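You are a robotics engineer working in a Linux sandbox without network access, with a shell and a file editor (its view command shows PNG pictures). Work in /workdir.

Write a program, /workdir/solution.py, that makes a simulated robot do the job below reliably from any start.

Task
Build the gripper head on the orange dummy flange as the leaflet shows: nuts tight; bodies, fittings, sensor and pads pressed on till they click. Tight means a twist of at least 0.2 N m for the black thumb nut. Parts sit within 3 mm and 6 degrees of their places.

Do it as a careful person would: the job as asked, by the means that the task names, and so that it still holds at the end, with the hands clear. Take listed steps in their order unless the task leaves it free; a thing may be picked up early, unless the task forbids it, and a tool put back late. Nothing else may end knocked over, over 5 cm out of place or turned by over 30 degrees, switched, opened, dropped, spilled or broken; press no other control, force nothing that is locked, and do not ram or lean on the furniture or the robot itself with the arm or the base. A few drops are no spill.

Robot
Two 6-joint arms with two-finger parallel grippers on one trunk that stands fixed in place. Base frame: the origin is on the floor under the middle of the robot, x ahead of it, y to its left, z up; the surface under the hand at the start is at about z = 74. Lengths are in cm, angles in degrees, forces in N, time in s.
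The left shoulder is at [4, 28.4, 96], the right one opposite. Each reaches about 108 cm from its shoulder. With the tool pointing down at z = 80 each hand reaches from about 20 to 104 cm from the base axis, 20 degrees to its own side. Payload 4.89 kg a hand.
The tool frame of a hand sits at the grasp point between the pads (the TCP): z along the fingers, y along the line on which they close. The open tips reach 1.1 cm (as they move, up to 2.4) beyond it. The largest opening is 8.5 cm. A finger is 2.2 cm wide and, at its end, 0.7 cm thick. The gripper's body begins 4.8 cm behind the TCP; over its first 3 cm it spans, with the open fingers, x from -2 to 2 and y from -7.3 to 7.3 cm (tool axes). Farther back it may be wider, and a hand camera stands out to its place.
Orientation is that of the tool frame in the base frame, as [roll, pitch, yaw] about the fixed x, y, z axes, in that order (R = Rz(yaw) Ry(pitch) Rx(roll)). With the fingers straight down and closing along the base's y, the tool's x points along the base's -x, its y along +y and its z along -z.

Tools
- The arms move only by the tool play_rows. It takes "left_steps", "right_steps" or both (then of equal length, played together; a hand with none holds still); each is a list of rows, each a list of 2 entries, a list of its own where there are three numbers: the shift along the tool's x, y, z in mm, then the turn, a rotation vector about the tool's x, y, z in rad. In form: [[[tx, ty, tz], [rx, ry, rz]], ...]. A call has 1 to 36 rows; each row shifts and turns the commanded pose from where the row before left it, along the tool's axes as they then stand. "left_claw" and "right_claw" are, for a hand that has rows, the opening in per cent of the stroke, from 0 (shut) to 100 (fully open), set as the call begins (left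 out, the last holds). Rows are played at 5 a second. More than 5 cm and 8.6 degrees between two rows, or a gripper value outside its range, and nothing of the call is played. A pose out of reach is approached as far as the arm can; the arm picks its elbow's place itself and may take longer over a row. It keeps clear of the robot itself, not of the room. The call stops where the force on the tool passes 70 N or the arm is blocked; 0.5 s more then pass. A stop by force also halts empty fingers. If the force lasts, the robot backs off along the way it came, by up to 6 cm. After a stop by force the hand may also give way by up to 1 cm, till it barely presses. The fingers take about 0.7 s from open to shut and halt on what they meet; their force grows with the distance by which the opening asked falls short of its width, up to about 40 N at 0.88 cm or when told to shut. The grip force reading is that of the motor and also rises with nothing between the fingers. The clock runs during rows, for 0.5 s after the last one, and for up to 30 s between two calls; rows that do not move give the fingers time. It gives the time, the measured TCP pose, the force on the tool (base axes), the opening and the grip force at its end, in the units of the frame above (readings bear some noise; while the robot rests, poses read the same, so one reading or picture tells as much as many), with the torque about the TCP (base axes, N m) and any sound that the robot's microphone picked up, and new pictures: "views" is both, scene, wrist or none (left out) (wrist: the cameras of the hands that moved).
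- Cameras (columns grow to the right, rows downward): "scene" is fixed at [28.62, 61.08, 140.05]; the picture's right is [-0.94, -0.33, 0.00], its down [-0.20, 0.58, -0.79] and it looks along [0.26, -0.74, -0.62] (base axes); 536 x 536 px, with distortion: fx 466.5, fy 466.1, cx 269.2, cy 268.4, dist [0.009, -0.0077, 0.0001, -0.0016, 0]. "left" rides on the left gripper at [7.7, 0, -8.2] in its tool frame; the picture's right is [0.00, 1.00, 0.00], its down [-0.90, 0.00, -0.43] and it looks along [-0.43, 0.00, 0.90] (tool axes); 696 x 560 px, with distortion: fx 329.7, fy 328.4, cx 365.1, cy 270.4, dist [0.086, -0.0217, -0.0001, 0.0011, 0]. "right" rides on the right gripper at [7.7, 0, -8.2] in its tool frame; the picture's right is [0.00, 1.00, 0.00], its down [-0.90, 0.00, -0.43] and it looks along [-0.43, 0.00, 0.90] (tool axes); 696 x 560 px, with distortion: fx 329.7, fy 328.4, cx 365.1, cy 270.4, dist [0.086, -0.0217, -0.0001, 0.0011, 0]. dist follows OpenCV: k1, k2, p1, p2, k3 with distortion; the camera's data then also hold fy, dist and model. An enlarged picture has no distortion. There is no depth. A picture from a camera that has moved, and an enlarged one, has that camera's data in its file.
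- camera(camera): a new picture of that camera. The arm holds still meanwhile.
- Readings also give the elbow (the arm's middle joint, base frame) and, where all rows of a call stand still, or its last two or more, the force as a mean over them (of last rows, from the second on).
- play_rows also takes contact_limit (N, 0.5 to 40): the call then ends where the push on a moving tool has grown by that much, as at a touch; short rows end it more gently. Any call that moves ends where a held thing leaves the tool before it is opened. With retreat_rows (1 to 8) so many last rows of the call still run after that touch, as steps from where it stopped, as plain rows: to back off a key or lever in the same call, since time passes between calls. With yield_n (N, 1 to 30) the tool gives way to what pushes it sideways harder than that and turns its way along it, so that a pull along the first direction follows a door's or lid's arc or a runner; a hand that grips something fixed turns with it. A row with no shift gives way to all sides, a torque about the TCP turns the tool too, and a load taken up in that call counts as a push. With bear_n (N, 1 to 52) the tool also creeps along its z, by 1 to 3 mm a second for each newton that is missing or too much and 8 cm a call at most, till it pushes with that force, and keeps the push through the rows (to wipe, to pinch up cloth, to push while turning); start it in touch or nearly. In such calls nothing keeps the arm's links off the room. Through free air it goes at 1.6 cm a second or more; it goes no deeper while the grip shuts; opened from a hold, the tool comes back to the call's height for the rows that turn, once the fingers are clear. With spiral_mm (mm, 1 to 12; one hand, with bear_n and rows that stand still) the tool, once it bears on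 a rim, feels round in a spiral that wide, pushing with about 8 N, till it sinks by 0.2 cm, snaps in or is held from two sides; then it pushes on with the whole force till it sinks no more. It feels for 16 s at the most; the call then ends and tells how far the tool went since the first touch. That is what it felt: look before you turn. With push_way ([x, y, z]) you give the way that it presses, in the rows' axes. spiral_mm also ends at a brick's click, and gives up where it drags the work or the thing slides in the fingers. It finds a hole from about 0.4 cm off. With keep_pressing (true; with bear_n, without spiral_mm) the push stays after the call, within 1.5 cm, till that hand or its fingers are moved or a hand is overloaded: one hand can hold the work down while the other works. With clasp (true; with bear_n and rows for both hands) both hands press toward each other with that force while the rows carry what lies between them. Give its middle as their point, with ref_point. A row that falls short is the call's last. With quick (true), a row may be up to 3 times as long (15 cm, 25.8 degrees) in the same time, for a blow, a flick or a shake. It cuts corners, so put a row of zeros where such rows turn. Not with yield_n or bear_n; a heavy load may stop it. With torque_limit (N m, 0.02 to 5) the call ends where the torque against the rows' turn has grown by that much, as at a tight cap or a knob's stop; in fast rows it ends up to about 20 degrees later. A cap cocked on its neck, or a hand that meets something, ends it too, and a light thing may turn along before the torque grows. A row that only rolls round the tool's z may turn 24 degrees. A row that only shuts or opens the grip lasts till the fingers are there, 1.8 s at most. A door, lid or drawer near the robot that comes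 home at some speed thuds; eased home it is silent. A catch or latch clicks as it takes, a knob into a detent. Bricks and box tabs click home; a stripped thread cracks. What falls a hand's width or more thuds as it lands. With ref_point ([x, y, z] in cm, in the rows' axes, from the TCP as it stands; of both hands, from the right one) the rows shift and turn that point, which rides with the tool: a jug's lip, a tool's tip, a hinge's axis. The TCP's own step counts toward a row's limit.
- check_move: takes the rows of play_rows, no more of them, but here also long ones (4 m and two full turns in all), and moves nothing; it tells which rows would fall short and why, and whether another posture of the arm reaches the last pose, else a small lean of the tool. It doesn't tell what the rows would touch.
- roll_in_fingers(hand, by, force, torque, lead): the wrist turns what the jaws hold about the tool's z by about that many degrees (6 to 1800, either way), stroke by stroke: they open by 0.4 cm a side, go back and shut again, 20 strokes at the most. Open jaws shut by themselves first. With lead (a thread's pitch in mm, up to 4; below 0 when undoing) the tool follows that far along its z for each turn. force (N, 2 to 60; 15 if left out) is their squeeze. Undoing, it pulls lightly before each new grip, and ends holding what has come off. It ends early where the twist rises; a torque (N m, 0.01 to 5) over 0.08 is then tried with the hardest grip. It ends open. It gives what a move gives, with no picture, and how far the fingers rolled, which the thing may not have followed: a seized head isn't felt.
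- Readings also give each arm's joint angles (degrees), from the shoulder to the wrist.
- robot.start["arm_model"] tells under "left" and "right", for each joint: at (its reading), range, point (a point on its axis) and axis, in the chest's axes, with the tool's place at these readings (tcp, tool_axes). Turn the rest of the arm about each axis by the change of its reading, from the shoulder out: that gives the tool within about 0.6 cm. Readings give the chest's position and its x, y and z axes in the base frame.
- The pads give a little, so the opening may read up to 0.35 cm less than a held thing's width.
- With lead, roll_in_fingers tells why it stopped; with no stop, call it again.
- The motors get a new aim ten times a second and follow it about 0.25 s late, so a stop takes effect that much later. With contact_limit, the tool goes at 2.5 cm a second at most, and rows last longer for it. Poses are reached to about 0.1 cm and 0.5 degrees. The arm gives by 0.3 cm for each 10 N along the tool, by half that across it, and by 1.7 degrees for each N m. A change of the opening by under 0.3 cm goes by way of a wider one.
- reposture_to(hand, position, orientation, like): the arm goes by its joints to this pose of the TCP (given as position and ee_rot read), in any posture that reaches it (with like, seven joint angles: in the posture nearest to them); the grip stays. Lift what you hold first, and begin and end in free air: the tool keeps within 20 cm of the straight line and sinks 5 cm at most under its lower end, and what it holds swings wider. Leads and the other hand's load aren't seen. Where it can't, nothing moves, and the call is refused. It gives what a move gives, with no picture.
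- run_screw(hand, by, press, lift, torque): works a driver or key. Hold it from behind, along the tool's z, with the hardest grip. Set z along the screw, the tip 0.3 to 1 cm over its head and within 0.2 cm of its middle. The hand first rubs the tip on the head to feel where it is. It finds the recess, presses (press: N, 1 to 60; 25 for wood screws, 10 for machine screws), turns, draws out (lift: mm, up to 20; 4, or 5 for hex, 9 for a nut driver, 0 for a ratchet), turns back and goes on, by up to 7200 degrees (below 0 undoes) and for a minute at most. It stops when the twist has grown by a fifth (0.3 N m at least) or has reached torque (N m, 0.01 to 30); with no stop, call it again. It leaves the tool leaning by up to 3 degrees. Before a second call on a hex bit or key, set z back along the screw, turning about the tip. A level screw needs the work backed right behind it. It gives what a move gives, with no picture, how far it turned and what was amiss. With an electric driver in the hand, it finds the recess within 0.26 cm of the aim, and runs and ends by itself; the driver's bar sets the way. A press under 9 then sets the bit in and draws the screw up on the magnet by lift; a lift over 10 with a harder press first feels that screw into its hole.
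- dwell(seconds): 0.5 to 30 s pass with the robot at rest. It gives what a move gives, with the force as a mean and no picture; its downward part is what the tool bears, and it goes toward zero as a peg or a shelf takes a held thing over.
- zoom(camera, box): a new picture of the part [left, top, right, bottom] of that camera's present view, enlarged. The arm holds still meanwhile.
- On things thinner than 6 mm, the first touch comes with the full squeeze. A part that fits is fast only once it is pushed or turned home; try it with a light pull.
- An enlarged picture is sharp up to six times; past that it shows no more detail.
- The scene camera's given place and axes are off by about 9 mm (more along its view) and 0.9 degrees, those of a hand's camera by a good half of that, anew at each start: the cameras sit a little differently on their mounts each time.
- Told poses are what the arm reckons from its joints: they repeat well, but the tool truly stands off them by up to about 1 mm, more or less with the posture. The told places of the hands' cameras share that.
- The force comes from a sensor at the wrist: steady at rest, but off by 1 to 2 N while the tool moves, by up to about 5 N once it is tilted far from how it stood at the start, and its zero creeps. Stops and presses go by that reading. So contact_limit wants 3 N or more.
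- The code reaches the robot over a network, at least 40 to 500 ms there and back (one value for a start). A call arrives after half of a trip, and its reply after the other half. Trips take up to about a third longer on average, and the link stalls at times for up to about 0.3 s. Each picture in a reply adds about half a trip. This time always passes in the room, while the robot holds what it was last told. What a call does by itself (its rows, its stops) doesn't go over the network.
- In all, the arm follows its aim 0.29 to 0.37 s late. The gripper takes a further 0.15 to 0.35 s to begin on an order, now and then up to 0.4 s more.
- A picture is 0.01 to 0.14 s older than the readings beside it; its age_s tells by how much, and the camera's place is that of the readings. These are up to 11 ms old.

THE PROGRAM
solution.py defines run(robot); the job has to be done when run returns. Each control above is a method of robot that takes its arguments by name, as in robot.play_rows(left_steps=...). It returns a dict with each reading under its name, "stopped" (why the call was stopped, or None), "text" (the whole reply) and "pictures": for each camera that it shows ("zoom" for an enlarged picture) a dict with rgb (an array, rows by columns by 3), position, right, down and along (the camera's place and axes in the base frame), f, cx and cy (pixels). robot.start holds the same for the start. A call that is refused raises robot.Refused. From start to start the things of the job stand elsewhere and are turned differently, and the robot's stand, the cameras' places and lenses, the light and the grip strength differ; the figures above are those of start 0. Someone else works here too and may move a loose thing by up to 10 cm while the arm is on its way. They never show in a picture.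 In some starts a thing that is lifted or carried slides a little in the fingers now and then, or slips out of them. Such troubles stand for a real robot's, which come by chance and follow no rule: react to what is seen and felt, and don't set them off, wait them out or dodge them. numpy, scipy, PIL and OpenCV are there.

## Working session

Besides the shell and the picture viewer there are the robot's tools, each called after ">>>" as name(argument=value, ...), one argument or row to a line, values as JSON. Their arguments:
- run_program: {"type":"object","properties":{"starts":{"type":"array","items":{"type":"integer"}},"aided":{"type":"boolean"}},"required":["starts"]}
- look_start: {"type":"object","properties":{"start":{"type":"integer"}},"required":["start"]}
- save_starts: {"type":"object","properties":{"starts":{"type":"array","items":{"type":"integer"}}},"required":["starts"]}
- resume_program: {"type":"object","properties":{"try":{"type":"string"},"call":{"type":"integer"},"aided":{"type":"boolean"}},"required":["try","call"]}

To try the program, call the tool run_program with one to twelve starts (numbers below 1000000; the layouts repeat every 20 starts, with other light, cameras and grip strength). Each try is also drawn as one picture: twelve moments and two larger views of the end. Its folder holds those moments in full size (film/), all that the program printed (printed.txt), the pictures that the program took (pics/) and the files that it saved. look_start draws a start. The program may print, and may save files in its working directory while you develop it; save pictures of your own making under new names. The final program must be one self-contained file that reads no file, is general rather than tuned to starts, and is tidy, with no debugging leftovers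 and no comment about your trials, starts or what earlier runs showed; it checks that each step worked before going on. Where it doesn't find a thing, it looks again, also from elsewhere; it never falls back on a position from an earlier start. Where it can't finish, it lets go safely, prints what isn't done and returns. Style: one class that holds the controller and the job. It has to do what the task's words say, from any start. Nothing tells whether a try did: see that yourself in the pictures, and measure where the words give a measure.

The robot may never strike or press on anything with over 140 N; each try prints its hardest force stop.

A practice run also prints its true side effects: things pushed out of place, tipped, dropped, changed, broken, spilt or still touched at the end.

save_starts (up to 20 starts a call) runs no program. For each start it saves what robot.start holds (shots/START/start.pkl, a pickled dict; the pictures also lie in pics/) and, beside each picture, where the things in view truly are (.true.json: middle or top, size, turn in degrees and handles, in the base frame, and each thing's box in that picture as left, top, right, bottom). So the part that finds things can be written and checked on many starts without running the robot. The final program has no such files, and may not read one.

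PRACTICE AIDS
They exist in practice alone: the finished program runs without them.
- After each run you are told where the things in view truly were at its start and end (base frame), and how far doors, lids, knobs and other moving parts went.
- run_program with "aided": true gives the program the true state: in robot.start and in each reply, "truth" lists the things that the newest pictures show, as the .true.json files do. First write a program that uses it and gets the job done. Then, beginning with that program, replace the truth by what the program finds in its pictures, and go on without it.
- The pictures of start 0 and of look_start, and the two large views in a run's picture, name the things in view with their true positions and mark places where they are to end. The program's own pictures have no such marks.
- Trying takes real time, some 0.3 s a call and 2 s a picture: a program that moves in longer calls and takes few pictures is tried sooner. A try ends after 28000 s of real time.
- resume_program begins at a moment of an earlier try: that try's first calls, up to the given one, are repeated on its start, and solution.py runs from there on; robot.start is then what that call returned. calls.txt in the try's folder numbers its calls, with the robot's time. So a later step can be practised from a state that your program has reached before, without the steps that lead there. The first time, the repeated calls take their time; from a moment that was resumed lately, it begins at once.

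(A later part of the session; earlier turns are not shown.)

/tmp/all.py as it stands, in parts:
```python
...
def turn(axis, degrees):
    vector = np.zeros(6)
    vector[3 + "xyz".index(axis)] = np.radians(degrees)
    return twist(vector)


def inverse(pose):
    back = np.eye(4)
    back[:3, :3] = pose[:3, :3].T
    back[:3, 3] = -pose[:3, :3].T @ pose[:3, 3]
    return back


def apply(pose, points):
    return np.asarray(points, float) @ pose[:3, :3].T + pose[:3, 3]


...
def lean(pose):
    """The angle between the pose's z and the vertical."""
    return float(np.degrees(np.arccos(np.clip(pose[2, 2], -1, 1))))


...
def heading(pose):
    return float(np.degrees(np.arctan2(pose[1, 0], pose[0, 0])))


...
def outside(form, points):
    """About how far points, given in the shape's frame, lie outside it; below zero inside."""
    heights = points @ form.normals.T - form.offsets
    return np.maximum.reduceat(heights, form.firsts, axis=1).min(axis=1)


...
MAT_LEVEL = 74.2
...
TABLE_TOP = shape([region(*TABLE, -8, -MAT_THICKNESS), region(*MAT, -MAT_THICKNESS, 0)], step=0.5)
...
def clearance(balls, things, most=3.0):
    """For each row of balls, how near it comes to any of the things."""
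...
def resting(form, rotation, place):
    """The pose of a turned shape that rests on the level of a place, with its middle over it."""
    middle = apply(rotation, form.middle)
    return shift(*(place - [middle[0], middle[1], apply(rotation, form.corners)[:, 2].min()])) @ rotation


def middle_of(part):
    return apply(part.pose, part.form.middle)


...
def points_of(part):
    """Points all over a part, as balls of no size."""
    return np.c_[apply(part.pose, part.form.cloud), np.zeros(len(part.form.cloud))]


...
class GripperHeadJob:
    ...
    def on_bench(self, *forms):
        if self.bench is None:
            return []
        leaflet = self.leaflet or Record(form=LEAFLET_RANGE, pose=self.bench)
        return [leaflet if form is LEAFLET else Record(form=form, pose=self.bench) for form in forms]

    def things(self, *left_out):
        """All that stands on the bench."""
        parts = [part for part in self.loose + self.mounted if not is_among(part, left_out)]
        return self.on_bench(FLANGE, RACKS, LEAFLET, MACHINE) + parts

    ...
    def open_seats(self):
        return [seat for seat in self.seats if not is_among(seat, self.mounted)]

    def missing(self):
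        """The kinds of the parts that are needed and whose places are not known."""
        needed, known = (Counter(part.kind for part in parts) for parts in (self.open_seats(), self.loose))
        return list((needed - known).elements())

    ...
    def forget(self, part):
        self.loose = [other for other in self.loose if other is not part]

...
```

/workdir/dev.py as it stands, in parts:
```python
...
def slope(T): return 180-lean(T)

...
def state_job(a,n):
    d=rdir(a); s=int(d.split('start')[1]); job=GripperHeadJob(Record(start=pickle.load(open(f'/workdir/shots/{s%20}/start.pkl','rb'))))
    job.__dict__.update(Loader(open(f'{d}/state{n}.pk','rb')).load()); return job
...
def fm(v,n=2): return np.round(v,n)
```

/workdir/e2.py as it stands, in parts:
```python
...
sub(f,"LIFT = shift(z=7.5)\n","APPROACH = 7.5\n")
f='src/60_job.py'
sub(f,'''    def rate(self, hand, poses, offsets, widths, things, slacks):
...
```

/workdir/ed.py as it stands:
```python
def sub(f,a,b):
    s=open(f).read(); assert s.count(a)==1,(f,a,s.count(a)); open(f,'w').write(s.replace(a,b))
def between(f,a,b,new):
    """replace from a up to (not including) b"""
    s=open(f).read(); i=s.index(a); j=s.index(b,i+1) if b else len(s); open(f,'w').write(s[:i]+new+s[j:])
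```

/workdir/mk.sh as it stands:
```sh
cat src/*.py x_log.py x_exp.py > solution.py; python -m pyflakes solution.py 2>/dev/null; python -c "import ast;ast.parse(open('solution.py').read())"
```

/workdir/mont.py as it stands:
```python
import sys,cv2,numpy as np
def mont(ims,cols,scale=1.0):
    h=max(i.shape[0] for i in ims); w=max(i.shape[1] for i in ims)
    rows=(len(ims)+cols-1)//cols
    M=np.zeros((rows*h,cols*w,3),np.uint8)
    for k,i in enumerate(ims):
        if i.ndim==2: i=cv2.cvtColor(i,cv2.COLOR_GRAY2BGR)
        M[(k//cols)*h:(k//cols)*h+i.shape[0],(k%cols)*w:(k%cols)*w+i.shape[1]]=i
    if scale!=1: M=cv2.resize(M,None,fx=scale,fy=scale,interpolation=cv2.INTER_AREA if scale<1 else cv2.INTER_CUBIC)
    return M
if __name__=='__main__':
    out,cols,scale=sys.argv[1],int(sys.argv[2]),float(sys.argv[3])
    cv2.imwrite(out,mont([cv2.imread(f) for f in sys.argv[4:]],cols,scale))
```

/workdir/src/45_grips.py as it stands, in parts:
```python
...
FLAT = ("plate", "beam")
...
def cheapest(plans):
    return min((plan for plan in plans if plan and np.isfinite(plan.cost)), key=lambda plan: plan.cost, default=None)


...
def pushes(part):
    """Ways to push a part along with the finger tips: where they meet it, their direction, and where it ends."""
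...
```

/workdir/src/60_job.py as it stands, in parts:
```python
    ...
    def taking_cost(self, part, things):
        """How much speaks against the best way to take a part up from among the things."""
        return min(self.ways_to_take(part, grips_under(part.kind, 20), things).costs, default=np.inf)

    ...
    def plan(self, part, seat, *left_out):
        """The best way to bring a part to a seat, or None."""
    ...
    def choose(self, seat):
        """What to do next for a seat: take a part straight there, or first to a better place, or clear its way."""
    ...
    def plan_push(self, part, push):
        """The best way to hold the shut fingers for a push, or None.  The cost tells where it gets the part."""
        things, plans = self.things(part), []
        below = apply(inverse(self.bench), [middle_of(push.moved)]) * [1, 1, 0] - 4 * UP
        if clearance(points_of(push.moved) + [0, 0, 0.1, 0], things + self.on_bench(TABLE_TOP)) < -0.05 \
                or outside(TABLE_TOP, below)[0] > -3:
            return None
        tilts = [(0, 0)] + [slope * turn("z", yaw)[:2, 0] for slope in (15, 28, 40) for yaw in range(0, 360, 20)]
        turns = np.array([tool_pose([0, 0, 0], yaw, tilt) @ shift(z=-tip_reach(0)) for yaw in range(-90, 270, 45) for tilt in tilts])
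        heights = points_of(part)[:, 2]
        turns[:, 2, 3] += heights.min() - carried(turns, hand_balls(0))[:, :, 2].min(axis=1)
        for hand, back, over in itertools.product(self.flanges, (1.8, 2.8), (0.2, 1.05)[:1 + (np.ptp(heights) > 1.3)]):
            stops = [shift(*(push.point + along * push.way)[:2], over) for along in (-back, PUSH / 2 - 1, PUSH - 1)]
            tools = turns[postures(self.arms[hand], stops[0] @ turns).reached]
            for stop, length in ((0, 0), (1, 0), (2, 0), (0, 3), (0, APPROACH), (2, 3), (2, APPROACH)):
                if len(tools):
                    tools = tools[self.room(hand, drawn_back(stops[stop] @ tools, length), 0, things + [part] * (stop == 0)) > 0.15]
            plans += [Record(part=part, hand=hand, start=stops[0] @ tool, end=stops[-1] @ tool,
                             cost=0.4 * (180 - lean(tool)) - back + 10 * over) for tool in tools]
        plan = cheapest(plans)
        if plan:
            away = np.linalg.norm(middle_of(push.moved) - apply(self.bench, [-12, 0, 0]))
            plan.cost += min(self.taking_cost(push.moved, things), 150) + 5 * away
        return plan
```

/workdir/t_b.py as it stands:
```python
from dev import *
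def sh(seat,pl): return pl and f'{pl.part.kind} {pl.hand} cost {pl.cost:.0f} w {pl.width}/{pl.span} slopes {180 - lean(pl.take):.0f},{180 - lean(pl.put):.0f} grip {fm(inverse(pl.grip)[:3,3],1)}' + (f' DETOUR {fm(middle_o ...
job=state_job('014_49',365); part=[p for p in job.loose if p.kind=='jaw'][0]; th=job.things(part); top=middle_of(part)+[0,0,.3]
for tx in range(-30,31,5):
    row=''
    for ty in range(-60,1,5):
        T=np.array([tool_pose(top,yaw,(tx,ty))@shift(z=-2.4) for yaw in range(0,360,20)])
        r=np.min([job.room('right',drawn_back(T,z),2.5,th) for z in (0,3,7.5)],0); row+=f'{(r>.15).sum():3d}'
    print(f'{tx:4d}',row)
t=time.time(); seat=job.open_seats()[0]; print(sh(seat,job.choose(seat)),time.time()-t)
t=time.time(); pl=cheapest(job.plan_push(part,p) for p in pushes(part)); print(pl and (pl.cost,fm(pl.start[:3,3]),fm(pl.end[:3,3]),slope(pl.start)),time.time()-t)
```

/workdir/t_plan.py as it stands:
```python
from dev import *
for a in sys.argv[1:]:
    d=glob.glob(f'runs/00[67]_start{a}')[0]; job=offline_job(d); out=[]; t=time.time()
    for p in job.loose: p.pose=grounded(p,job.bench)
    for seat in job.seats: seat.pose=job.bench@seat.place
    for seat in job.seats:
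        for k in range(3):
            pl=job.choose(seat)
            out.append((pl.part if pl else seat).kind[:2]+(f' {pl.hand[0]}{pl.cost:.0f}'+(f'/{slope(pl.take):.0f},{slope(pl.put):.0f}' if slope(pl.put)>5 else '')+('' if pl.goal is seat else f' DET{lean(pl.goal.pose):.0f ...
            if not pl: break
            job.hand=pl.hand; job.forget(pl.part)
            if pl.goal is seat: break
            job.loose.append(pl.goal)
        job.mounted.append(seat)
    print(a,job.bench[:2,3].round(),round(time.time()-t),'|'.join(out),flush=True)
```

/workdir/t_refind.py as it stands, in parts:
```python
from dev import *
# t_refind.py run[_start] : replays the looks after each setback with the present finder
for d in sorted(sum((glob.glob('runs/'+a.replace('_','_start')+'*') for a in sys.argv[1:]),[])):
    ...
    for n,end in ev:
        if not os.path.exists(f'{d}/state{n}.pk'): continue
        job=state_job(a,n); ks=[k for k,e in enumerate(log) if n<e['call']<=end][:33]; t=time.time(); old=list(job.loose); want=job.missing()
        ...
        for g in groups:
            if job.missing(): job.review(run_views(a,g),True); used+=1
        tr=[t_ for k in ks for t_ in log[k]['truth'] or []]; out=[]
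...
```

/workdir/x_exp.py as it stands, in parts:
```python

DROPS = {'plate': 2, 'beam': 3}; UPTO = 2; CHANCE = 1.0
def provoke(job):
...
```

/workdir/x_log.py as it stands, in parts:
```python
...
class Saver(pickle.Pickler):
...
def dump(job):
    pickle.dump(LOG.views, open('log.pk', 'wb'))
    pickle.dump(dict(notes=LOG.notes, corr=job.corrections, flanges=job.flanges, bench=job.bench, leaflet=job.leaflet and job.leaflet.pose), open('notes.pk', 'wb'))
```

```bash
cd /workdir; export OMP_NUM_THREADS=1; python - <<'E'
from ed import *
sub('src/60_job.py','''        if plan:
            away = np.linalg.norm(middle_of(push.moved) - apply(self.bench, [-12, 0, 0]))
            plan.cost += min(self.taking_cost(push.moved, things), 150) + 5 * away
''','''        if plan:
            before, after = (np.linalg.norm(middle_of(one) - apply(self.bench, [-12, 0, 0])) for one in (part, push.moved))
            plan.cost += min(self.taking_cost(push.moved, things), 150 if after < max(before, 25) else np.inf) + 5 * after
''')
s=open('dev.py').read()
s+='''
def sh(seat,pl): return pl and f'{pl.part.kind} {pl.hand} cost {pl.cost:.0f} w {pl.width}/{pl.span} slopes {180 - lean(pl.take):.0f},{180 - lean(pl.put):.0f} grip {fm(inverse(pl.grip)[:3,3],1)}' + (f' DETOUR {fm(middle_of(pl.goal),0)} lean {lean(pl.goal.pose):.0f}' if pl.goal is not seat else '')
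def chain(job,steps=5):
    seat=job.open_seats()[0]
    for i in range(steps):
        t=time.time(); pl=job.choose(seat)
        if not pl:
            pl=cheapest(job.plan_push(part,p) for part in job.loose if part.kind==seat.kind for p in pushes(part))
            print('     push',pl and (round(pl.cost),fm(pl.start[:3,3],1),fm(pl.end[:3,3],1),round(slope(pl.start))),f'{time.time()-t:.0f}s',flush=True); return
        print('    ',sh(seat,pl),f'{time.time()-t:.0f}s',flush=True)
        if pl.goal is seat: return
        job.forget(pl.part); job.loose.append(pl.goal)
        if pl.goal.kind in FLAT and lean(pl.goal.pose)<60: pl.goal.pose=resting(pl.goal.form,turn('z',heading(pl.goal.pose)),np.r_[middle_of(pl.goal)[:2],MAT_LEVEL])
'''
open('dev.py','w').write(s)
s=open('t_refind.py').read()
s+='''        Saver(open(f'{d}/state{n}r.pk','wb')).dump({k: getattr(job, k) for k in 'corrections rests seats bench flanges leaflet loose mounted hand load clicks'.split()})
'''
s=s.replace("        if not os.path.exists(f'{d}/state{n}.pk')","        if os.environ.get('N') and str(n) not in os.environ['N'].split(): continue\n        if not os.path.exists(f'{d}/state{n}.pk')").replace("if job.missing(): job.review","if job.missing() and (used<2 or set(want)&set(job.missing())): job.review")
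open('t_refind.py','w').write(s)
E
(N="91 78 72 103" python t_refind.py 016_100 016_101 016_104 016_105 >/dev/null; python t_plan.py 29 | cut -c1-300) & N="161 174 223 410 122 148" python t_refind.py 016_106 016_107 016_113 016_108 >/dev/null; wait; ls runs/016*/state*r.pk
```

```text
29 [ 72. -12.] 46 pl l22|be l5|nu r8|nu r46/30,30|bo r0|bo l4|fi r5|fi r1|se r6|ja r7|ja r7|ja r11|ja r153/45,45 DET0|ja l10|pa r14|pa r24|pa r52/30,30|pa r60/15,15
runs/016_start100/state91r.pk
runs/016_start101/state78r.pk
runs/016_start104/state72r.pk
runs/016_start105/state103r.pk
runs/016_start106/state161r.pk
runs/016_start107/state174r.pk
runs/016_start107/state223r.pk
runs/016_start107/state410r.pk
runs/016_start108/state148r.pk
runs/016_start113/state122r.pk
```

```bash
cd /workdir; export OMP_NUM_THREADS=1; cat > t_chain.py <<'E'
from dev import *
for a in sys.argv[1:]:
    r,n=a.split(':'); job=state_job(r,n); seat=job.open_seats()[0]; B=inverse(job.bench)
    print(a,[(p.kind,fm(apply(B,middle_of(p)),1),round(lean(p.pose)),round(heading(p.pose))) for p in job.loose if p.kind==seat.kind],job.missing()); chain(job)
E
timeout 560 python t_chain.py 016_100:91r 016_101:78r 016_104:72r 016_105:103r 016_106:161r > o1.txt 2>&1 & timeout 560 python t_chain.py 016_107:174r 016_107:223r 016_107:410r 016_108:148r 016_113:122r > o2.txt 2>&1; wait; cat o1.txt o2.txt
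```

```text
016_100:91r [('beam', array([-6.5,  0.9,  1.2]), 157, -93)] []
     beam right cost 613 w 1.4/2.25 slopes 37,45 grip [-0.   2.8  0.7] DETOUR [41. -2. 76.] lean 45 11s
     beam right cost 6 w 3.62/3.62 slopes 0,0 grip [-0.   0.   2.9] 1s
016_101:78r [('plate', array([11.8,  2.1,  2.1]), 49, -90)] []
     push (289, array([82.7, -2.7, 77.8]), array([82.7, -8.5, 77.8]), 28) 7s
016_104:72r [('plate', array([-6.4, -0.2,  1.6]), 25, 88)] []
     push None 6s
016_105:103r [('beam', array([-5.9, -0.3,  3. ]), 9, 91)] ['pad']
     beam right cost 109 w 3.62/3.62 slopes 9,0 grip [-6.8  0.   2.6] DETOUR [51. 12. 75.] lean 0 11s
     beam right cost 6 w 3.62/3.62 slopes 0,0 grip [-0.   0.   2.9] 0s
016_106:161r [('beam', array([-5.5, -2.3,  2.1]), 40, 90)] []
     beam left cost 585 w 1.4/1.75 slopes 40,45 grip [-0.  -2.3  0.7] DETOUR [41.  2. 76.] lean 45 8s
     beam right cost 8 w 3.62/3.62 slopes 0,0 grip [-0.   0.   2.9] 3s
016_107:174r [('beam', array([-11.4,  -4.5,   1.1]), 152, 91)] []
     beam right cost 627 w 1.4/2.5 slopes 33,47 grip [-0.5  2.7  0.7] DETOUR [77. 15. 76.] lean 45 13s
     beam right cost 22 w 3.62/3.62 slopes 0,0 grip [-0.6  0.   2.9] 1s
016_107:223r [('beam', array([-4.9, -2.5,  1.3]), 179, -92)] []
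     fitting right cost 84 w 1.58/1.58 slopes 5,1 grip [1.9 0.  2.4] DETOUR [51. -3. 75.] lean 89 5s
     beam right cost 877 w 3.62/3.62 slopes 1,29 grip [ 4.3  0.  -1.5] DETOUR [ 51. -27.  75.] lean 151 9s
     beam right cost 604 w 1.4/2.5 slopes 31,45 grip [-0.  -2.3  0.7] DETOUR [ 55. -21.  76.] lean 45 11s
     beam right cost 7 w 3.62/3.62 slopes 0,0 grip [-0.   0.   2.9] 1s
016_107:410r [('beam', array([-7.1,  1.4,  5.8]), 12, 165)] []
     beam right cost 11 w 3.62/3.62 slopes 12,0 grip [-0.   0.   2.9] 1s
016_108:148r [('beam', array([-11.2,  -0.6,   1.4]), 178, 86)] []
     beam right cost 784 w 3.62/3.62 slopes 2,29 grip [ 0.   0.  -1.5] DETOUR [ 45. -14.  75.] lean 151 11s
     beam right cost 608 w 1.4/2.5 slopes 31,45 grip [-0.   2.3  0.7] DETOUR [45. -6. 76.] lean 45 8s
     beam right cost 6 w 3.62/3.62 slopes 0,0 grip [-0.   0.   2.9] 1s
016_113:122r [('beam', array([-7. , -3.4,  1.1]), 151, -90)] []
     beam left cost 667 w 1.4/3.25 slopes 37,52 grip [-1.3  3.1  0.7] DETOUR [50. 10. 76.] lean 45 7s
     beam left cost 14 w 3.62/3.62 slopes 0,0 grip [-0.   0.   2.9] 2s
```

```bash
cd /workdir; export OMP_NUM_THREADS=1; python - <<'E'
from ed import *
f='src/60_job.py'
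sub(f,'''        if clearance(points_of(push.moved) + [0, 0, 0.1, 0], things + self.on_bench(TABLE_TOP)) < -0.05 \\
                or outside(TABLE_TOP, below)[0] > -3:
            return None
''','''        points = points_of(push.moved) + [0, 0, 0.1, 0]
        if clearance(points, self.things(*self.loose) + self.on_bench(TABLE_TOP)) < -0.05 or outside(TABLE_TOP, below)[0] > -3:
            return None
''')
sub(f,"else np.inf) + 5 * after\n","else np.inf)\n            plan.cost += 5 * after + 100 * (clearance(points, things) < -0.05)\n")
E
python t_chain.py 016_104:72r; sed -i "s/DROPS = {'plate': 2, 'beam': 3}/DROPS = {'plate': 2, 'beam': 2}/" x_exp.py; sh mk.sh
```

```text
016_104:72r [('plate', array([-6.4, -0.2,  1.6]), 25, 88)] []
     push (284, array([ 64.5, -28.7,  77.7]), array([ 61.6, -23.7,  77.7]), 0) 21s
```

>>> run_program(
  starts=[100,101,104,106,113,108],
  aided=true,
)

```text
start 100: the program ran to its end; ended at 317 s after 149 calls; force stops 0; side effects: none; picture: runs/017_start100/film.png
truly, at the start (base frame, cm): brown adapter plate middle [62.3, 13.3, 74.6], turned -90.0 degrees; gripper beam middle [43.6, -7.2, 75.3], turned 70.0 degrees; steel jaw middle [49.9, -42.2, 76.5], turned -103.0 degrees; steel jaw middle [42.7, -31.4, 76.5], turned -115.0 degrees; steel jaw middle [54.8, -18.3, 76.5], turned -74.0 degrees; steel jaw middle [47.7, -30.4, 76.5], turned 169.0 degrees; black thumb nut middle [39.7, 19.2, 74.9], turned 64.0 degrees; black gripper body middle [49.6, 17.4, 75.7], turned -6.0 degrees; blue air fitting middle [84.5, -43.5, 75.9], turned -142.0 degrees; orange finger pad middle [69.4, -9.0, 75.3], turned 48.0 degrees; orange finger pad middle [52.1, -24.6, 75.3], turned 15.0 degrees; black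 thumb nut middle [55.1, 3.6, 74.9], turned 54.0 degrees; black gripper body middle [77.7, 14.6, 75.5], turned -171.0 degrees; blue air fitting middle [77.5, -40.2, 75.9], turned 85.0 degrees; orange finger pad middle [46.8, -49.3, 75.3], turned 66.0 degrees; orange finger pad middle [70.7, -40.4, 75.3], turned 41.0 degrees
truly, at the end (base frame, cm): brown adapter plate middle [62.0, -12.0, 79.2], turned -91.0 degrees; gripper beam middle [61.9, -11.9, 80.7], turned 90.0 degrees; steel jaw middle [49.9, -42.2, 76.5], turned -103.0 degrees; steel jaw middle [42.7, -31.4, 76.5], turned -115.0 degrees; steel jaw middle [44.1, -17.0, 74.8], turned -159.0 degrees; steel jaw middle [47.7, -30.4, 76.5], turned 169.0 degrees; black thumb nut middle [39.7, 19.2, 74.9], turned 64.0 degrees; black gripper body middle [49.6, 17.4, 75.7], turned -6.0 degrees; blue air fitting middle [84.5, -43.5, 75.9], turned -142.0 degrees; orange finger pad middle [69.4, -9.0, 75.3], turned 48.0 degrees; orange finger pad middle [51.8, -24.7, 75.3], turned 12.0 degrees; black thumb nut middle [55.2, 3.7, 74.9], turned 64.0 degrees; black gripper body middle [77.7, 14.6, 75.5], turned -171.0 degrees; blue air fitting middle [77.5, -40.2, 75.9], turned 85.0 degrees; orange finger pad middle [46.8, -49.3, 75.3], turned 66.0 degrees; orange finger pad middle [70.7, -40.4, 75.3], turned 41.0 degrees
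ABORT
mounted 2 clicks 0 calls 149 cpu 60

start 101: the program ran to its end; ended at 513 s after 212 calls; force stops 0; side effects: none; picture: runs/017_start101/film.png
truly, at the start (base frame, cm): brown adapter plate middle [69.6, 15.7, 74.6], turned -89.0 degrees; gripper beam middle [56.1, -12.1, 75.3], turned -91.0 degrees; steel jaw middle [53.6, -40.5, 76.5], turned 26.0 degrees; steel jaw middle [62.7, -48.9, 76.5], turned -45.0 degrees; steel jaw middle [52.3, -30.8, 76.5], turned -124.0 degrees; steel jaw middle [61.9, -17.7, 76.5], turned 77.0 degrees; black thumb nut middle [61.9, 9.4, 74.9], turned 151.0 degrees; black gripper body middle [51.8, 13.0, 75.7], turned 164.0 degrees; blue air fitting middle [51.8, -46.6, 76.1], turned 34.0 degrees; orange finger pad middle [64.6, -1.7, 75.3], turned 100.0 degrees; orange finger pad middle [66.6, -6.5, 75.3], turned -110.0 degrees; black thumb nut middle [58.5, 20.6, 74.9], turned -117.0 degrees; black gripper body middle [48.9, -6.7, 75.7], turned -158.0 degrees; blue air fitting middle [52.9, -54.5, 75.9], turned -53.0 degrees; orange finger pad middle [63.4, -29.4, 75.3], turned 63.0 degrees; orange finger pad middle [46.3, -37.7, 75.2], turned 1.0 degrees
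truly, at the end (base frame, cm): brown adapter plate middle [72.0, -12.1, 79.2], turned -90.0 degrees; gripper beam middle [72.0, -12.0, 80.7], turned -90.0 degrees; steel jaw middle [53.6, -40.5, 76.5], turned 26.0 degrees; steel jaw middle [62.7, -48.9, 76.5], turned -45.0 degrees; steel jaw middle [52.3, -30.8, 76.5], turned -124.0 degrees; steel jaw middle [61.9, -17.7, 76.5], turned 77.0 degrees; black thumb nut middle [61.9, 9.4, 74.9], turned 151.0 degrees; black gripper body middle [51.8, 13.0, 75.7], turned 164.0 degrees; blue air fitting middle [51.8, -46.6, 76.1], turned 34.0 degrees; orange finger pad middle [53.1, -16.1, 75.3], turned 0.0 degrees; orange finger pad middle [66.6, -6.5, 75.3], turned -110.0 degrees; black thumb nut middle [58.5, 20.6, 74.9], turned -117.0 degrees; black gripper body middle [48.9, -6.7, 75.7], turned -158.0 degrees; blue air fitting middle [52.9, -54.5, 75.9], turned -53.0 degrees; orange finger pad middle [63.4, -29.4, 75.3], turned 63.0 degrees; orange finger pad middle [46.3, -37.7, 75.2], turned 1.0 degrees
ABORT
mounted 2 clicks 0 calls 212 cpu 170

start 104: the program ran to its end; ended at 831 s after 327 calls; force stops 0; side effects: none; picture: runs/017_start104/film.png
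truly, at the start (base frame, cm): brown adapter plate middle [68.6, 2.9, 74.6], turned 66.0 degrees; gripper beam middle [56.8, -29.5, 75.3], turned -99.0 degrees; steel jaw middle [46.0, -29.0, 76.5], turned -150.0 degrees; steel jaw middle [55.9, -60.6, 76.5], turned -76.0 degrees; steel jaw middle [45.7, -46.4, 76.5], turned -78.0 degrees; steel jaw middle [66.3, -46.6, 76.5], turned 158.0 degrees; black thumb nut middle [58.1, -10.5, 74.9], turned -44.0 degrees; black gripper body middle [46.5, -4.1, 75.7], turned 30.0 degrees; blue air fitting middle [73.8, -13.2, 76.1], turned 128.0 degrees; orange finger pad middle [48.7, -57.5, 75.3], turned 53.0 degrees; orange finger pad middle [45.8, -53.3, 75.3], turned -2.0 degrees; black thumb nut middle [54.5, 9.9, 74.9], turned -18.0 degrees; black gripper body middle [58.3, 2.8, 75.7], turned 64.0 degrees; blue air fitting middle [76.0, -22.5, 76.1], turned -173.0 degrees; orange finger pad middle [54.0, -54.6, 75.3], turned 163.0 degrees; orange finger pad middle [47.8, -41.6, 75.3], turned 164.0 degrees
truly, at the end (base frame, cm): brown adapter plate middle [67.0, -22.0, 79.2], turned 90.0 degrees; gripper beam middle [67.0, -22.0, 80.7], turned -90.0 degrees; steel jaw middle [46.0, -29.0, 76.5], turned -150.0 degrees; steel jaw middle [55.9, -60.6, 76.5], turned -76.0 degrees; steel jaw middle [45.7, -46.4, 76.5], turned -78.0 degrees; steel jaw middle [66.3, -46.6, 76.5], turned 158.0 degrees; black thumb nut middle [55.3, -10.2, 74.9], turned -37.0 degrees; black gripper body middle [46.5, -4.1, 75.7], turned 30.0 degrees; blue air fitting middle [48.0, -16.1, 75.0], turned -93.0 degrees; orange finger pad middle [48.7, -57.5, 75.3], turned 53.0 degrees; orange finger pad middle [45.8, -53.3, 75.3], turned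 -2.0 degrees; black thumb nut middle [53.3, 11.0, 75.5], turned 44.0 degrees; black gripper body middle [51.1, 4.1, 75.7], turned 44.0 degrees; blue air fitting middle [76.0, -22.5, 76.1], turned -173.0 degrees; orange finger pad middle [54.0, -54.6, 75.3], turned 163.0 degrees; orange finger pad middle [47.8, -41.6, 75.3], turned 164.0 degrees
82 plate the part is not where it was
128 plate the part is not where it was
ABORT
mounted 2 clicks 0 calls 327 cpu 235

start 106: the program ran to its end; ended at 1451 s after 566 calls; force stops 0; side effects: gh fitting0 on the floor; picture: runs/017_start106/film.png
truly, at the start (base frame, cm): brown adapter plate middle [70.5, 12.5, 74.6], turned 145.0 degrees; gripper beam middle [48.3, -15.7, 75.3], turned -90.0 degrees; steel jaw middle [43.4, -29.2, 76.5], turned -14.0 degrees; steel jaw middle [39.9, -35.0, 76.5], turned 179.0 degrees; steel jaw middle [69.6, -28.7, 76.5], turned 18.0 degrees; steel jaw middle [77.4, -45.0, 76.3], turned -105.0 degrees; black thumb nut middle [54.1, -10.6, 74.9], turned -41.0 degrees; black gripper body middle [46.9, 9.2, 75.7], turned 16.0 degrees; blue air fitting middle [54.3, -21.4, 76.1], turned 157.0 degrees; orange finger pad middle [44.0, -39.9, 75.3], turned -166.0 degrees; orange finger pad middle [48.3, -40.0, 75.3], turned 119.0 degrees; black thumb nut middle [60.0, 20.1, 74.9], turned -170.0 degrees; black gripper body middle [49.6, 20.3, 75.7], turned 152.0 degrees; blue air fitting middle [41.1, -16.8, 76.1], turned -153.0 degrees; orange finger pad middle [53.8, -26.3, 75.3], turned 50.0 degrees; orange finger pad middle [45.5, -44.6, 75.3], turned 46.0 degrees
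truly, at the end (base frame, cm): brown adapter plate middle [62.1, -12.1, 79.2], turned -90.0 degrees; gripper beam middle [55.6, -13.4, 75.5], turned -91.0 degrees; steel jaw middle [43.4, -29.2, 76.5], turned -14.0 degrees; steel jaw middle [39.9, -35.0, 76.5], turned 179.0 degrees; steel jaw middle [69.6, -28.7, 76.5], turned 18.0 degrees; steel jaw middle [77.4, -45.0, 76.3], turned -105.0 degrees; black thumb nut middle [54.2, -10.6, 75.3], turned -45.0 degrees; black gripper body middle [46.9, 9.2, 75.7], turned 16.0 degrees; blue air fitting middle [-11.6, -22.1, 0.8], turned -29.0 degrees; orange finger pad middle [44.0, -39.9, 75.3], turned -166.0 degrees; orange finger pad middle [48.3, -40.0, 75.3], turned 119.0 degrees; black thumb nut middle [60.0, 20.1, 74.9], turned -170.0 degrees; black gripper body middle [49.6, 20.3, 75.7], turned 152.0 degrees; blue air fitting middle [41.1, -16.8, 76.1], turned -153.0 degrees; orange finger pad middle [41.0, -6.2, 75.3], turned -1.0 degrees; orange finger pad middle [45.5, -44.6, 75.3], turned 46.0 degrees
63 plate the part is not where it was
225 beam the fingers did not close on the part
294 beam the fingers did not close on the part
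363 beam the fingers did not close on the part
430 beam the part is not where it was
495 beam the part is not where it was
564 beam no such part is found
ABORT
mounted 1 clicks 0 calls 566 cpu 1217

start 113: the program ran to its end; ended at 837 s after 304 calls; force stops 0; side effects: none; picture: runs/017_start113/film.png
truly, at the start (base frame, cm): brown adapter plate middle [49.2, 27.1, 74.6], turned -18.0 degrees; gripper beam middle [53.6, -10.8, 75.3], turned -90.0 degrees; steel jaw middle [66.4, -32.3, 76.5], turned -136.0 degrees; steel jaw middle [59.4, -5.5, 76.5], turned -67.0 degrees; steel jaw middle [48.0, -26.1, 76.5], turned 102.0 degrees; steel jaw middle [64.2, -49.7, 76.5], turned 44.0 degrees; black thumb nut middle [65.8, 16.0, 74.9], turned 164.0 degrees; black gripper body middle [46.8, -5.3, 75.7], turned -73.0 degrees; blue air fitting middle [49.4, -39.0, 76.1], turned 5.0 degrees; orange finger pad middle [55.2, -50.7, 75.3], turned -41.0 degrees; orange finger pad middle [54.2, -35.1, 75.3], turned 162.0 degrees; black thumb nut middle [72.9, -7.8, 74.9], turned -20.0 degrees; black gripper body middle [54.7, 15.2, 75.7], turned -31.0 degrees; blue air fitting middle [56.6, -43.5, 75.0], turned -90.0 degrees; orange finger pad middle [61.1, -15.8, 75.3], turned 10.0 degrees; orange finger pad middle [45.7, -15.8, 75.3], turned 97.0 degrees
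truly, at the end (base frame, cm): brown adapter plate middle [67.1, -12.1, 79.2], turned 90.0 degrees; gripper beam middle [66.0, 4.0, 75.4], turned -11.0 degrees; steel jaw middle [66.4, -32.3, 76.5], turned -136.0 degrees; steel jaw middle [56.7, -6.6, 74.8], turned -65.0 degrees; steel jaw middle [48.0, -26.1, 76.5], turned 102.0 degrees; steel jaw middle [64.2, -49.7, 76.5], turned 44.0 degrees; black thumb nut middle [65.8, 16.0, 74.9], turned 164.0 degrees; black gripper body middle [46.7, -5.3, 75.7], turned -71.0 degrees; blue air fitting middle [49.4, -39.0, 76.1], turned 5.0 degrees; orange finger pad middle [55.2, -50.7, 75.3], turned -41.0 degrees; orange finger pad middle [54.2, -35.1, 75.3], turned 162.0 degrees; black thumb nut middle [72.9, -7.8, 74.9], turned -20.0 degrees; black gripper body middle [54.7, 15.2, 75.7], turned -31.0 degrees; blue air fitting middle [56.6, -43.5, 75.0], turned -90.0 degrees; orange finger pad middle [61.6, -14.6, 75.3], turned 20.0 degrees; orange finger pad middle [45.7, -15.8, 75.3], turned 97.0 degrees
175 beam the part is not where it was
302 beam no such part is found
ABORT
mounted 1 clicks 0 calls 304 cpu 580

start 108: the program ran to its end; ended at 698 s after 275 calls; force stops 0; side effects: none; picture: runs/017_start108/film.png
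truly, at the start (base frame, cm): brown adapter plate middle [48.9, 16.2, 74.6], turned -11.0 degrees; gripper beam middle [54.5, -15.3, 75.3], turned 89.0 degrees; steel jaw middle [67.0, -33.2, 76.5], turned -175.0 degrees; steel jaw middle [71.7, -55.5, 76.5], turned -55.0 degrees; steel jaw middle [48.4, -58.7, 76.5], turned 98.0 degrees; steel jaw middle [69.2, -29.4, 76.5], turned 23.0 degrees; black thumb nut middle [73.5, 0.3, 74.8], turned -68.0 degrees; black gripper body middle [46.5, 4.3, 75.7], turned 71.0 degrees; blue air fitting middle [51.2, -50.5, 76.1], turned 98.0 degrees; orange finger pad middle [69.1, -21.6, 75.3], turned -143.0 degrees; orange finger pad middle [58.9, -59.8, 75.3], turned 35.0 degrees; black thumb nut middle [58.7, 12.7, 74.9], turned -83.0 degrees; black gripper body middle [64.0, 0.8, 75.7], turned 24.0 degrees; blue air fitting middle [84.4, -55.8, 75.9], turned -63.0 degrees; orange finger pad middle [50.3, -44.0, 75.3], turned 82.0 degrees; orange finger pad middle [59.3, -54.8, 75.3], turned 127.0 degrees
truly, at the end (base frame, cm): brown adapter plate middle [61.9, -22.0, 79.2], turned 90.0 degrees; gripper beam middle [62.0, -22.0, 80.7], turned 90.0 degrees; steel jaw middle [67.0, -33.2, 76.5], turned -175.0 degrees; steel jaw middle [48.4, -58.7, 76.5], turned 98.0 degrees; steel jaw middle [69.2, -29.4, 76.5], turned 23.0 degrees; black thumb nut middle [73.5, 0.3, 74.8], turned -68.0 degrees; black gripper body middle [44.8, 5.7, 75.7], turned 60.0 degrees; blue air fitting middle [51.2, -50.5, 76.1], turned 98.0 degrees; orange finger pad middle [69.1, -21.6, 75.3], turned -143.0 degrees; orange finger pad middle [58.9, -59.8, 75.3], turned 35.0 degrees; black thumb nut middle [58.7, 12.7, 74.9], turned -83.0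 degrees; black gripper body middle [64.0, 0.8, 75.7], turned 24.0 degrees; blue air fitting middle [84.4, -55.8, 75.9], turned -63.0 degrees; orange finger pad middle [50.3, -44.0, 75.3], turned 82.0 degrees; orange finger pad middle [59.3, -54.8, 75.3], turned 127.0 degrees; yellow sensor middle [44.1, -34.7, 74.9], turned -99.0 degrees
208 beam the fingers did not close on the part
ABORT
mounted 2 clicks 0 calls 275 cpu 444
```

```bash
cd /workdir && wc -l src/*.py && cat x_exp.py && cat x_log.py && python t_drops.py 017
```

```text
   198 src/10_geometry.py
   235 src/20_models.py
   345 src/30_vision.py
   203 src/40_finder.py
    37 src/42_held.py
   143 src/45_grips.py
   343 src/50_motion.py
   165 src/60_job.py
   368 src/70_mount.py
  2037 total


DROPS = {'plate': 2, 'beam': 2}; UPTO = 2; CHANCE = 1.0
def provoke(job):
    rng = np.random.default_rng(int(np.sum(job.robot.start['pictures']['scene']['rgb'], dtype=np.int64))); done = Counter(); carry = job.carry
    def dropping(goal):
        k = len(job.mounted); kind = job.load.kind
        poses = job.route(goal, job.gap())
        if done[k] < DROPS.get(kind, 0) and poses is not None:
            done[k] += 1
            if rng.random() < CHANCE:
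                n = int(rng.integers(0, len(poses) + 1))
                if n: job.follow(poses[:n])
                rest = list(poses[n:n + 4]) or [poses[-1]]
                job.follow(rest, min(job.gap() + 2.5, 8.5)); job.play([STILL] * 3); job.glide(shift(z=3) @ job.tool()); job.play([STILL], 0)
                P('   PROVOKED', kind, n, len(poses), fm(apply(inverse(job.bench), job.tool()[:3, 3]), 1)); job.check_load()
        carry(goal)
    job.carry = dropping
    build = job.build
    def limited(seat, step):
        if len(job.mounted) >= UPTO: raise RuntimeError('dev abort')
        build(seat, step)
    if UPTO < 17: job.build = limited
def run(robot):
    job = GripperHeadJob(robot); instrument(job); provoke(job)
    try:
        job.run()
    except Exception:
        P(traceback.format_exc()); print(traceback.format_exc()[-300:] if 'dev abort' not in traceback.format_exc() else 'ABORT')
    print('mounted', len(job.mounted), 'clicks', job.clicks, 'calls', LOG.n, 'cpu', round(time.process_time())); dump(job)


import pickle, time, traceback, io
LOG = Record(file=None, job=None, n=0, notes=[], views=[], truth={}, bad=[])
def P(*a):
    print(*a, file=LOG.file, flush=True)
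    if a and a[0] == '!!':
        k = len(LOG.job.mounted)
        if 'slipped' not in str(a[1]): print(LOG.n, LOG.kind, a[1]); LOG.bad.append(k)
        if LOG.bad.count(k) > 5 or 'no such' in str(a[1]) or 'cannot be reached' in str(a[1]): save_state(); raise RuntimeError('dev abort')
def DEBUG(*a): pass
def fm(v, n=2): return '[' + ' '.join(f'{x:.{n}f}' for x in v) + ']'
def NOTE(tag, view, part, ref):
    if part is not None:
        T = view.tool; c = part.form.middle
        d = T[:3, :3].T @ (apply(part.pose, c) - apply(ref.pose, c)); r = np.degrees(T[:3, :3].T @ untwist(part.pose @ inverse(ref.pose))[3:])
        w = f'at {fm(middle_of(part),1)} lean {lean(part.pose):.0f}' if part is ref else f'd {fm(d)} r {fm(r,1)}'
        P(f'    * {tag} {part.kind} v{view.number} {w} e {part.match.edges:.2f} x {part.match.explained:.2f} c {part.match.colours:.2f} L {part.match.length:.0f}')
    LOG.notes.append((tag, view.number, part and part.kind, part and part.pose, LOG.n))
NAMED = dict(FORMS, FLANGE=FLANGE, LEAFLET=LEAFLET)
class Saver(pickle.Pickler):
    def persistent_id(self, o): return next((k for k, f in NAMED.items() if f is o), None) if type(o) is Record else None
class Loader(pickle.Unpickler):
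    def persistent_load(self, k): return NAMED[k]
def save_state():
    job = LOG.job
    Saver(open(f'state{LOG.n}.pk', 'wb')).dump({k: getattr(job, k) for k in 'corrections rests seats bench flanges leaflet loose mounted hand load clicks'.split()})
def PLAN(seat, pl):
    LOG.kind = seat.kind; save_state(); LOG.plans = getattr(LOG, 'plans', []) + [len(LOG.job.mounted)]
    if LOG.plans.count(LOG.plans[-1]) > 11: raise RuntimeError('dev abort')
    P('==', LOG.n, seat.kind, pl and f'{pl.part.kind} lean {lean(pl.part.pose):.0f} {pl.hand} cost {pl.cost:.0f} w {pl.width} slopes {180 - lean(pl.take):.0f},{180 - lean(pl.put):.0f} from {fm(middle_of(pl.part),1)}' + (' DETOUR' if pl.goal is not seat else ''))
def instrument(job):
    LOG.file = open('log.txt', 'w'); LOG.job = job; job.goal = None; LOG.kind = ''
    call, hv, rec = job.call, job.hand_view, job.recover
    def logged(name, **k):
        LOG.n += 1
        try: r = call(name, **k)
        except Exception as e: P(LOG.n, name, 'RAISED', e); raise
        heard = ' '.join(l for l in (r.get('text') or '').split('\n') if l.startswith('heard'))
        if name in ('camera', 'zoom'):
            t = r.get('truth'); LOG.truth = t['things'] if isinstance(t, dict) else t
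            if heard: P(LOG.n, name, heard)
            return r
        h = job.hand; T = job.measured()
        opts = ' '.join(f'{a.replace(h+"_","")[:4]}={len(b) if a.endswith("steps") else round(b,2) if isinstance(b,float) else b}' for a, b in k.items() if a not in ('hand', 'push_way', 'ref_point'))
        where = fm(T[:3, 3], 1) if job.goal is None else 'off' + fm(T[:3, 3] - job.goal[:3, 3])
        P(f'{LOG.n} {r["time_s"]:.0f}s {h[0]} {"" if name=="play_rows" else name} {opts} {where} F{fm(r[h+"_wrist_force"],1)} g{r[h+"_finger_gap"]:.2f}' + (f' T{r[h+"_ft_torque"][2]}' if 'torque_limit' in k else ''), 'STOP ' + re.sub(r' \(.*? hand\)|stopped in |; the commanded.*| on the tool changed.*| grew by the.*', '', r['stopped'])[:70] if r['stopped'] else '', heard)
        return r
    def hand_view(hand, picture):
        v = hv(hand, picture); v.number = len(LOG.views); p = dict(picture); p['rgb'] = cv2.imencode('.png', picture['rgb'])[1]
        LOG.views.append(dict(hand=hand, pic=p, gap=job.gap(hand), tag='', tool=job.tool(hand), call=LOG.n, truth=LOG.truth)); return v
    def recover(*a):
        save_state(); return rec(*a)
    job.call, job.hand_view, job.recover = logged, hand_view, recover
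def dump(job):
    pickle.dump(LOG.views, open('log.pk', 'wb'))
    pickle.dump(dict(notes=LOG.notes, corr=job.corrections, flanges=job.flanges, bench=job.bench, leaflet=job.leaflet and job.leaflet.pose), open('notes.pk', 'wb'))
017_start100 
   54 plate fell [0.1 0.  5. ] tilt 0 yaw -91 -> 
   73 beam fell [-13.3   3.6   1.1] tilt 0 yaw 76 -> 
   91 beam fell [-9.8  1.   1.1] tilt 0 yaw 101 ->
017_start101 
   53 plate fell [6.8 4.7 1. ] tilt 172 yaw -21 -> 
   78 plate fell [ 8.3 -3.2  0.4] tilt 0 yaw 109 -> 85:pla0c86 
   110 beam fell [-13.8   1.1   1.8] tilt 90 yaw -92 -> 141:bea90Dc534 
   152 beam fell [-7.5 17.   1.1] tilt 151 yaw -155 -> 159:pad90Dc60 178:bea152Dc613
017_start104 
   54 plate fell [ 7.3 12.3  1. ] tilt 166 yaw 112 -> 61:fit88Dc78 81!is not where it was 
   100 plate fell [-7.  -8.6  1.3] tilt 162 yaw 88 -> 113:NONE 126:pla24Dc223 127!is not where it was 135:NONE 148:pla29Dc187 
   189 beam fell [-6.9 -2.3  1.1] tilt 151 yaw -92 -> 226:bea151Dc604 
   237 beam fell [-8.6  9.8  1.2] tilt 147 yaw -107 -> 268:bea147Dc627
017_start106 
   54 plate fell [ 5.3 16.8  1. ] tilt 14 yaw 167 -> 61:pla25Dc177 62!is not where it was 70:pla15Dc166 
   81 plate fell [-3.7 23.1  0.4] tilt 0 yaw 177 -> 
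   113 beam fell [-11.6  -3.    1.1] tilt 0 yaw -89 -> 120:pad0Dc24 
   150 beam fell [-6.4 -1.4  1.3] tilt 144 yaw -91 -> 219:bea90Dc547 225!the fingers did not close on the part 288:bea90Dc552 294!the fingers did not close on the part 357:bea90Dc534 363!the fingers did not close on the part 428:bea145Dc586 429!is not where it was 493:bea90Dc576 494!is not where it was 564:NONE 563!no such part is found
017_start108 
   52 plate fell [-12.2  36.6   0.4] tilt 0 yaw -11 -> 
   71 plate fell [-5.  16.2  1.7] tilt 7 yaw 43 -> 78:pla7Dc131 
   120 beam fell [-7.9 -0.2  1.1] tilt 151 yaw 91 -> 158:bea152Dc610 
   170 beam fell [-18.8  16.6   1. ] tilt 157 yaw 48 -> 202:bea90Dc536 208!the fingers did not close on the part 241:bea158Dc623
017_start113 
   53 plate fell [-15.4  34.8   0.4] tilt 0 yaw -26 -> 
   71 plate fell [-12.   26.6   3.4] tilt 0 yaw -41 -> 
   160 beam fell [-10.5  -3.    1.1] tilt 151 yaw -76 -> 173:bea156Dc591 174!is not where it was 207:bea151Dc662 
   214 beam fell [-11.4  -3.4   1.1] tilt 180 yaw -69 -> 222:bea180Dc784 
   233 beam fell [-1.  16.   1.2] tilt 178 yaw -11 -> 302:NONE 301!no such part is found
```

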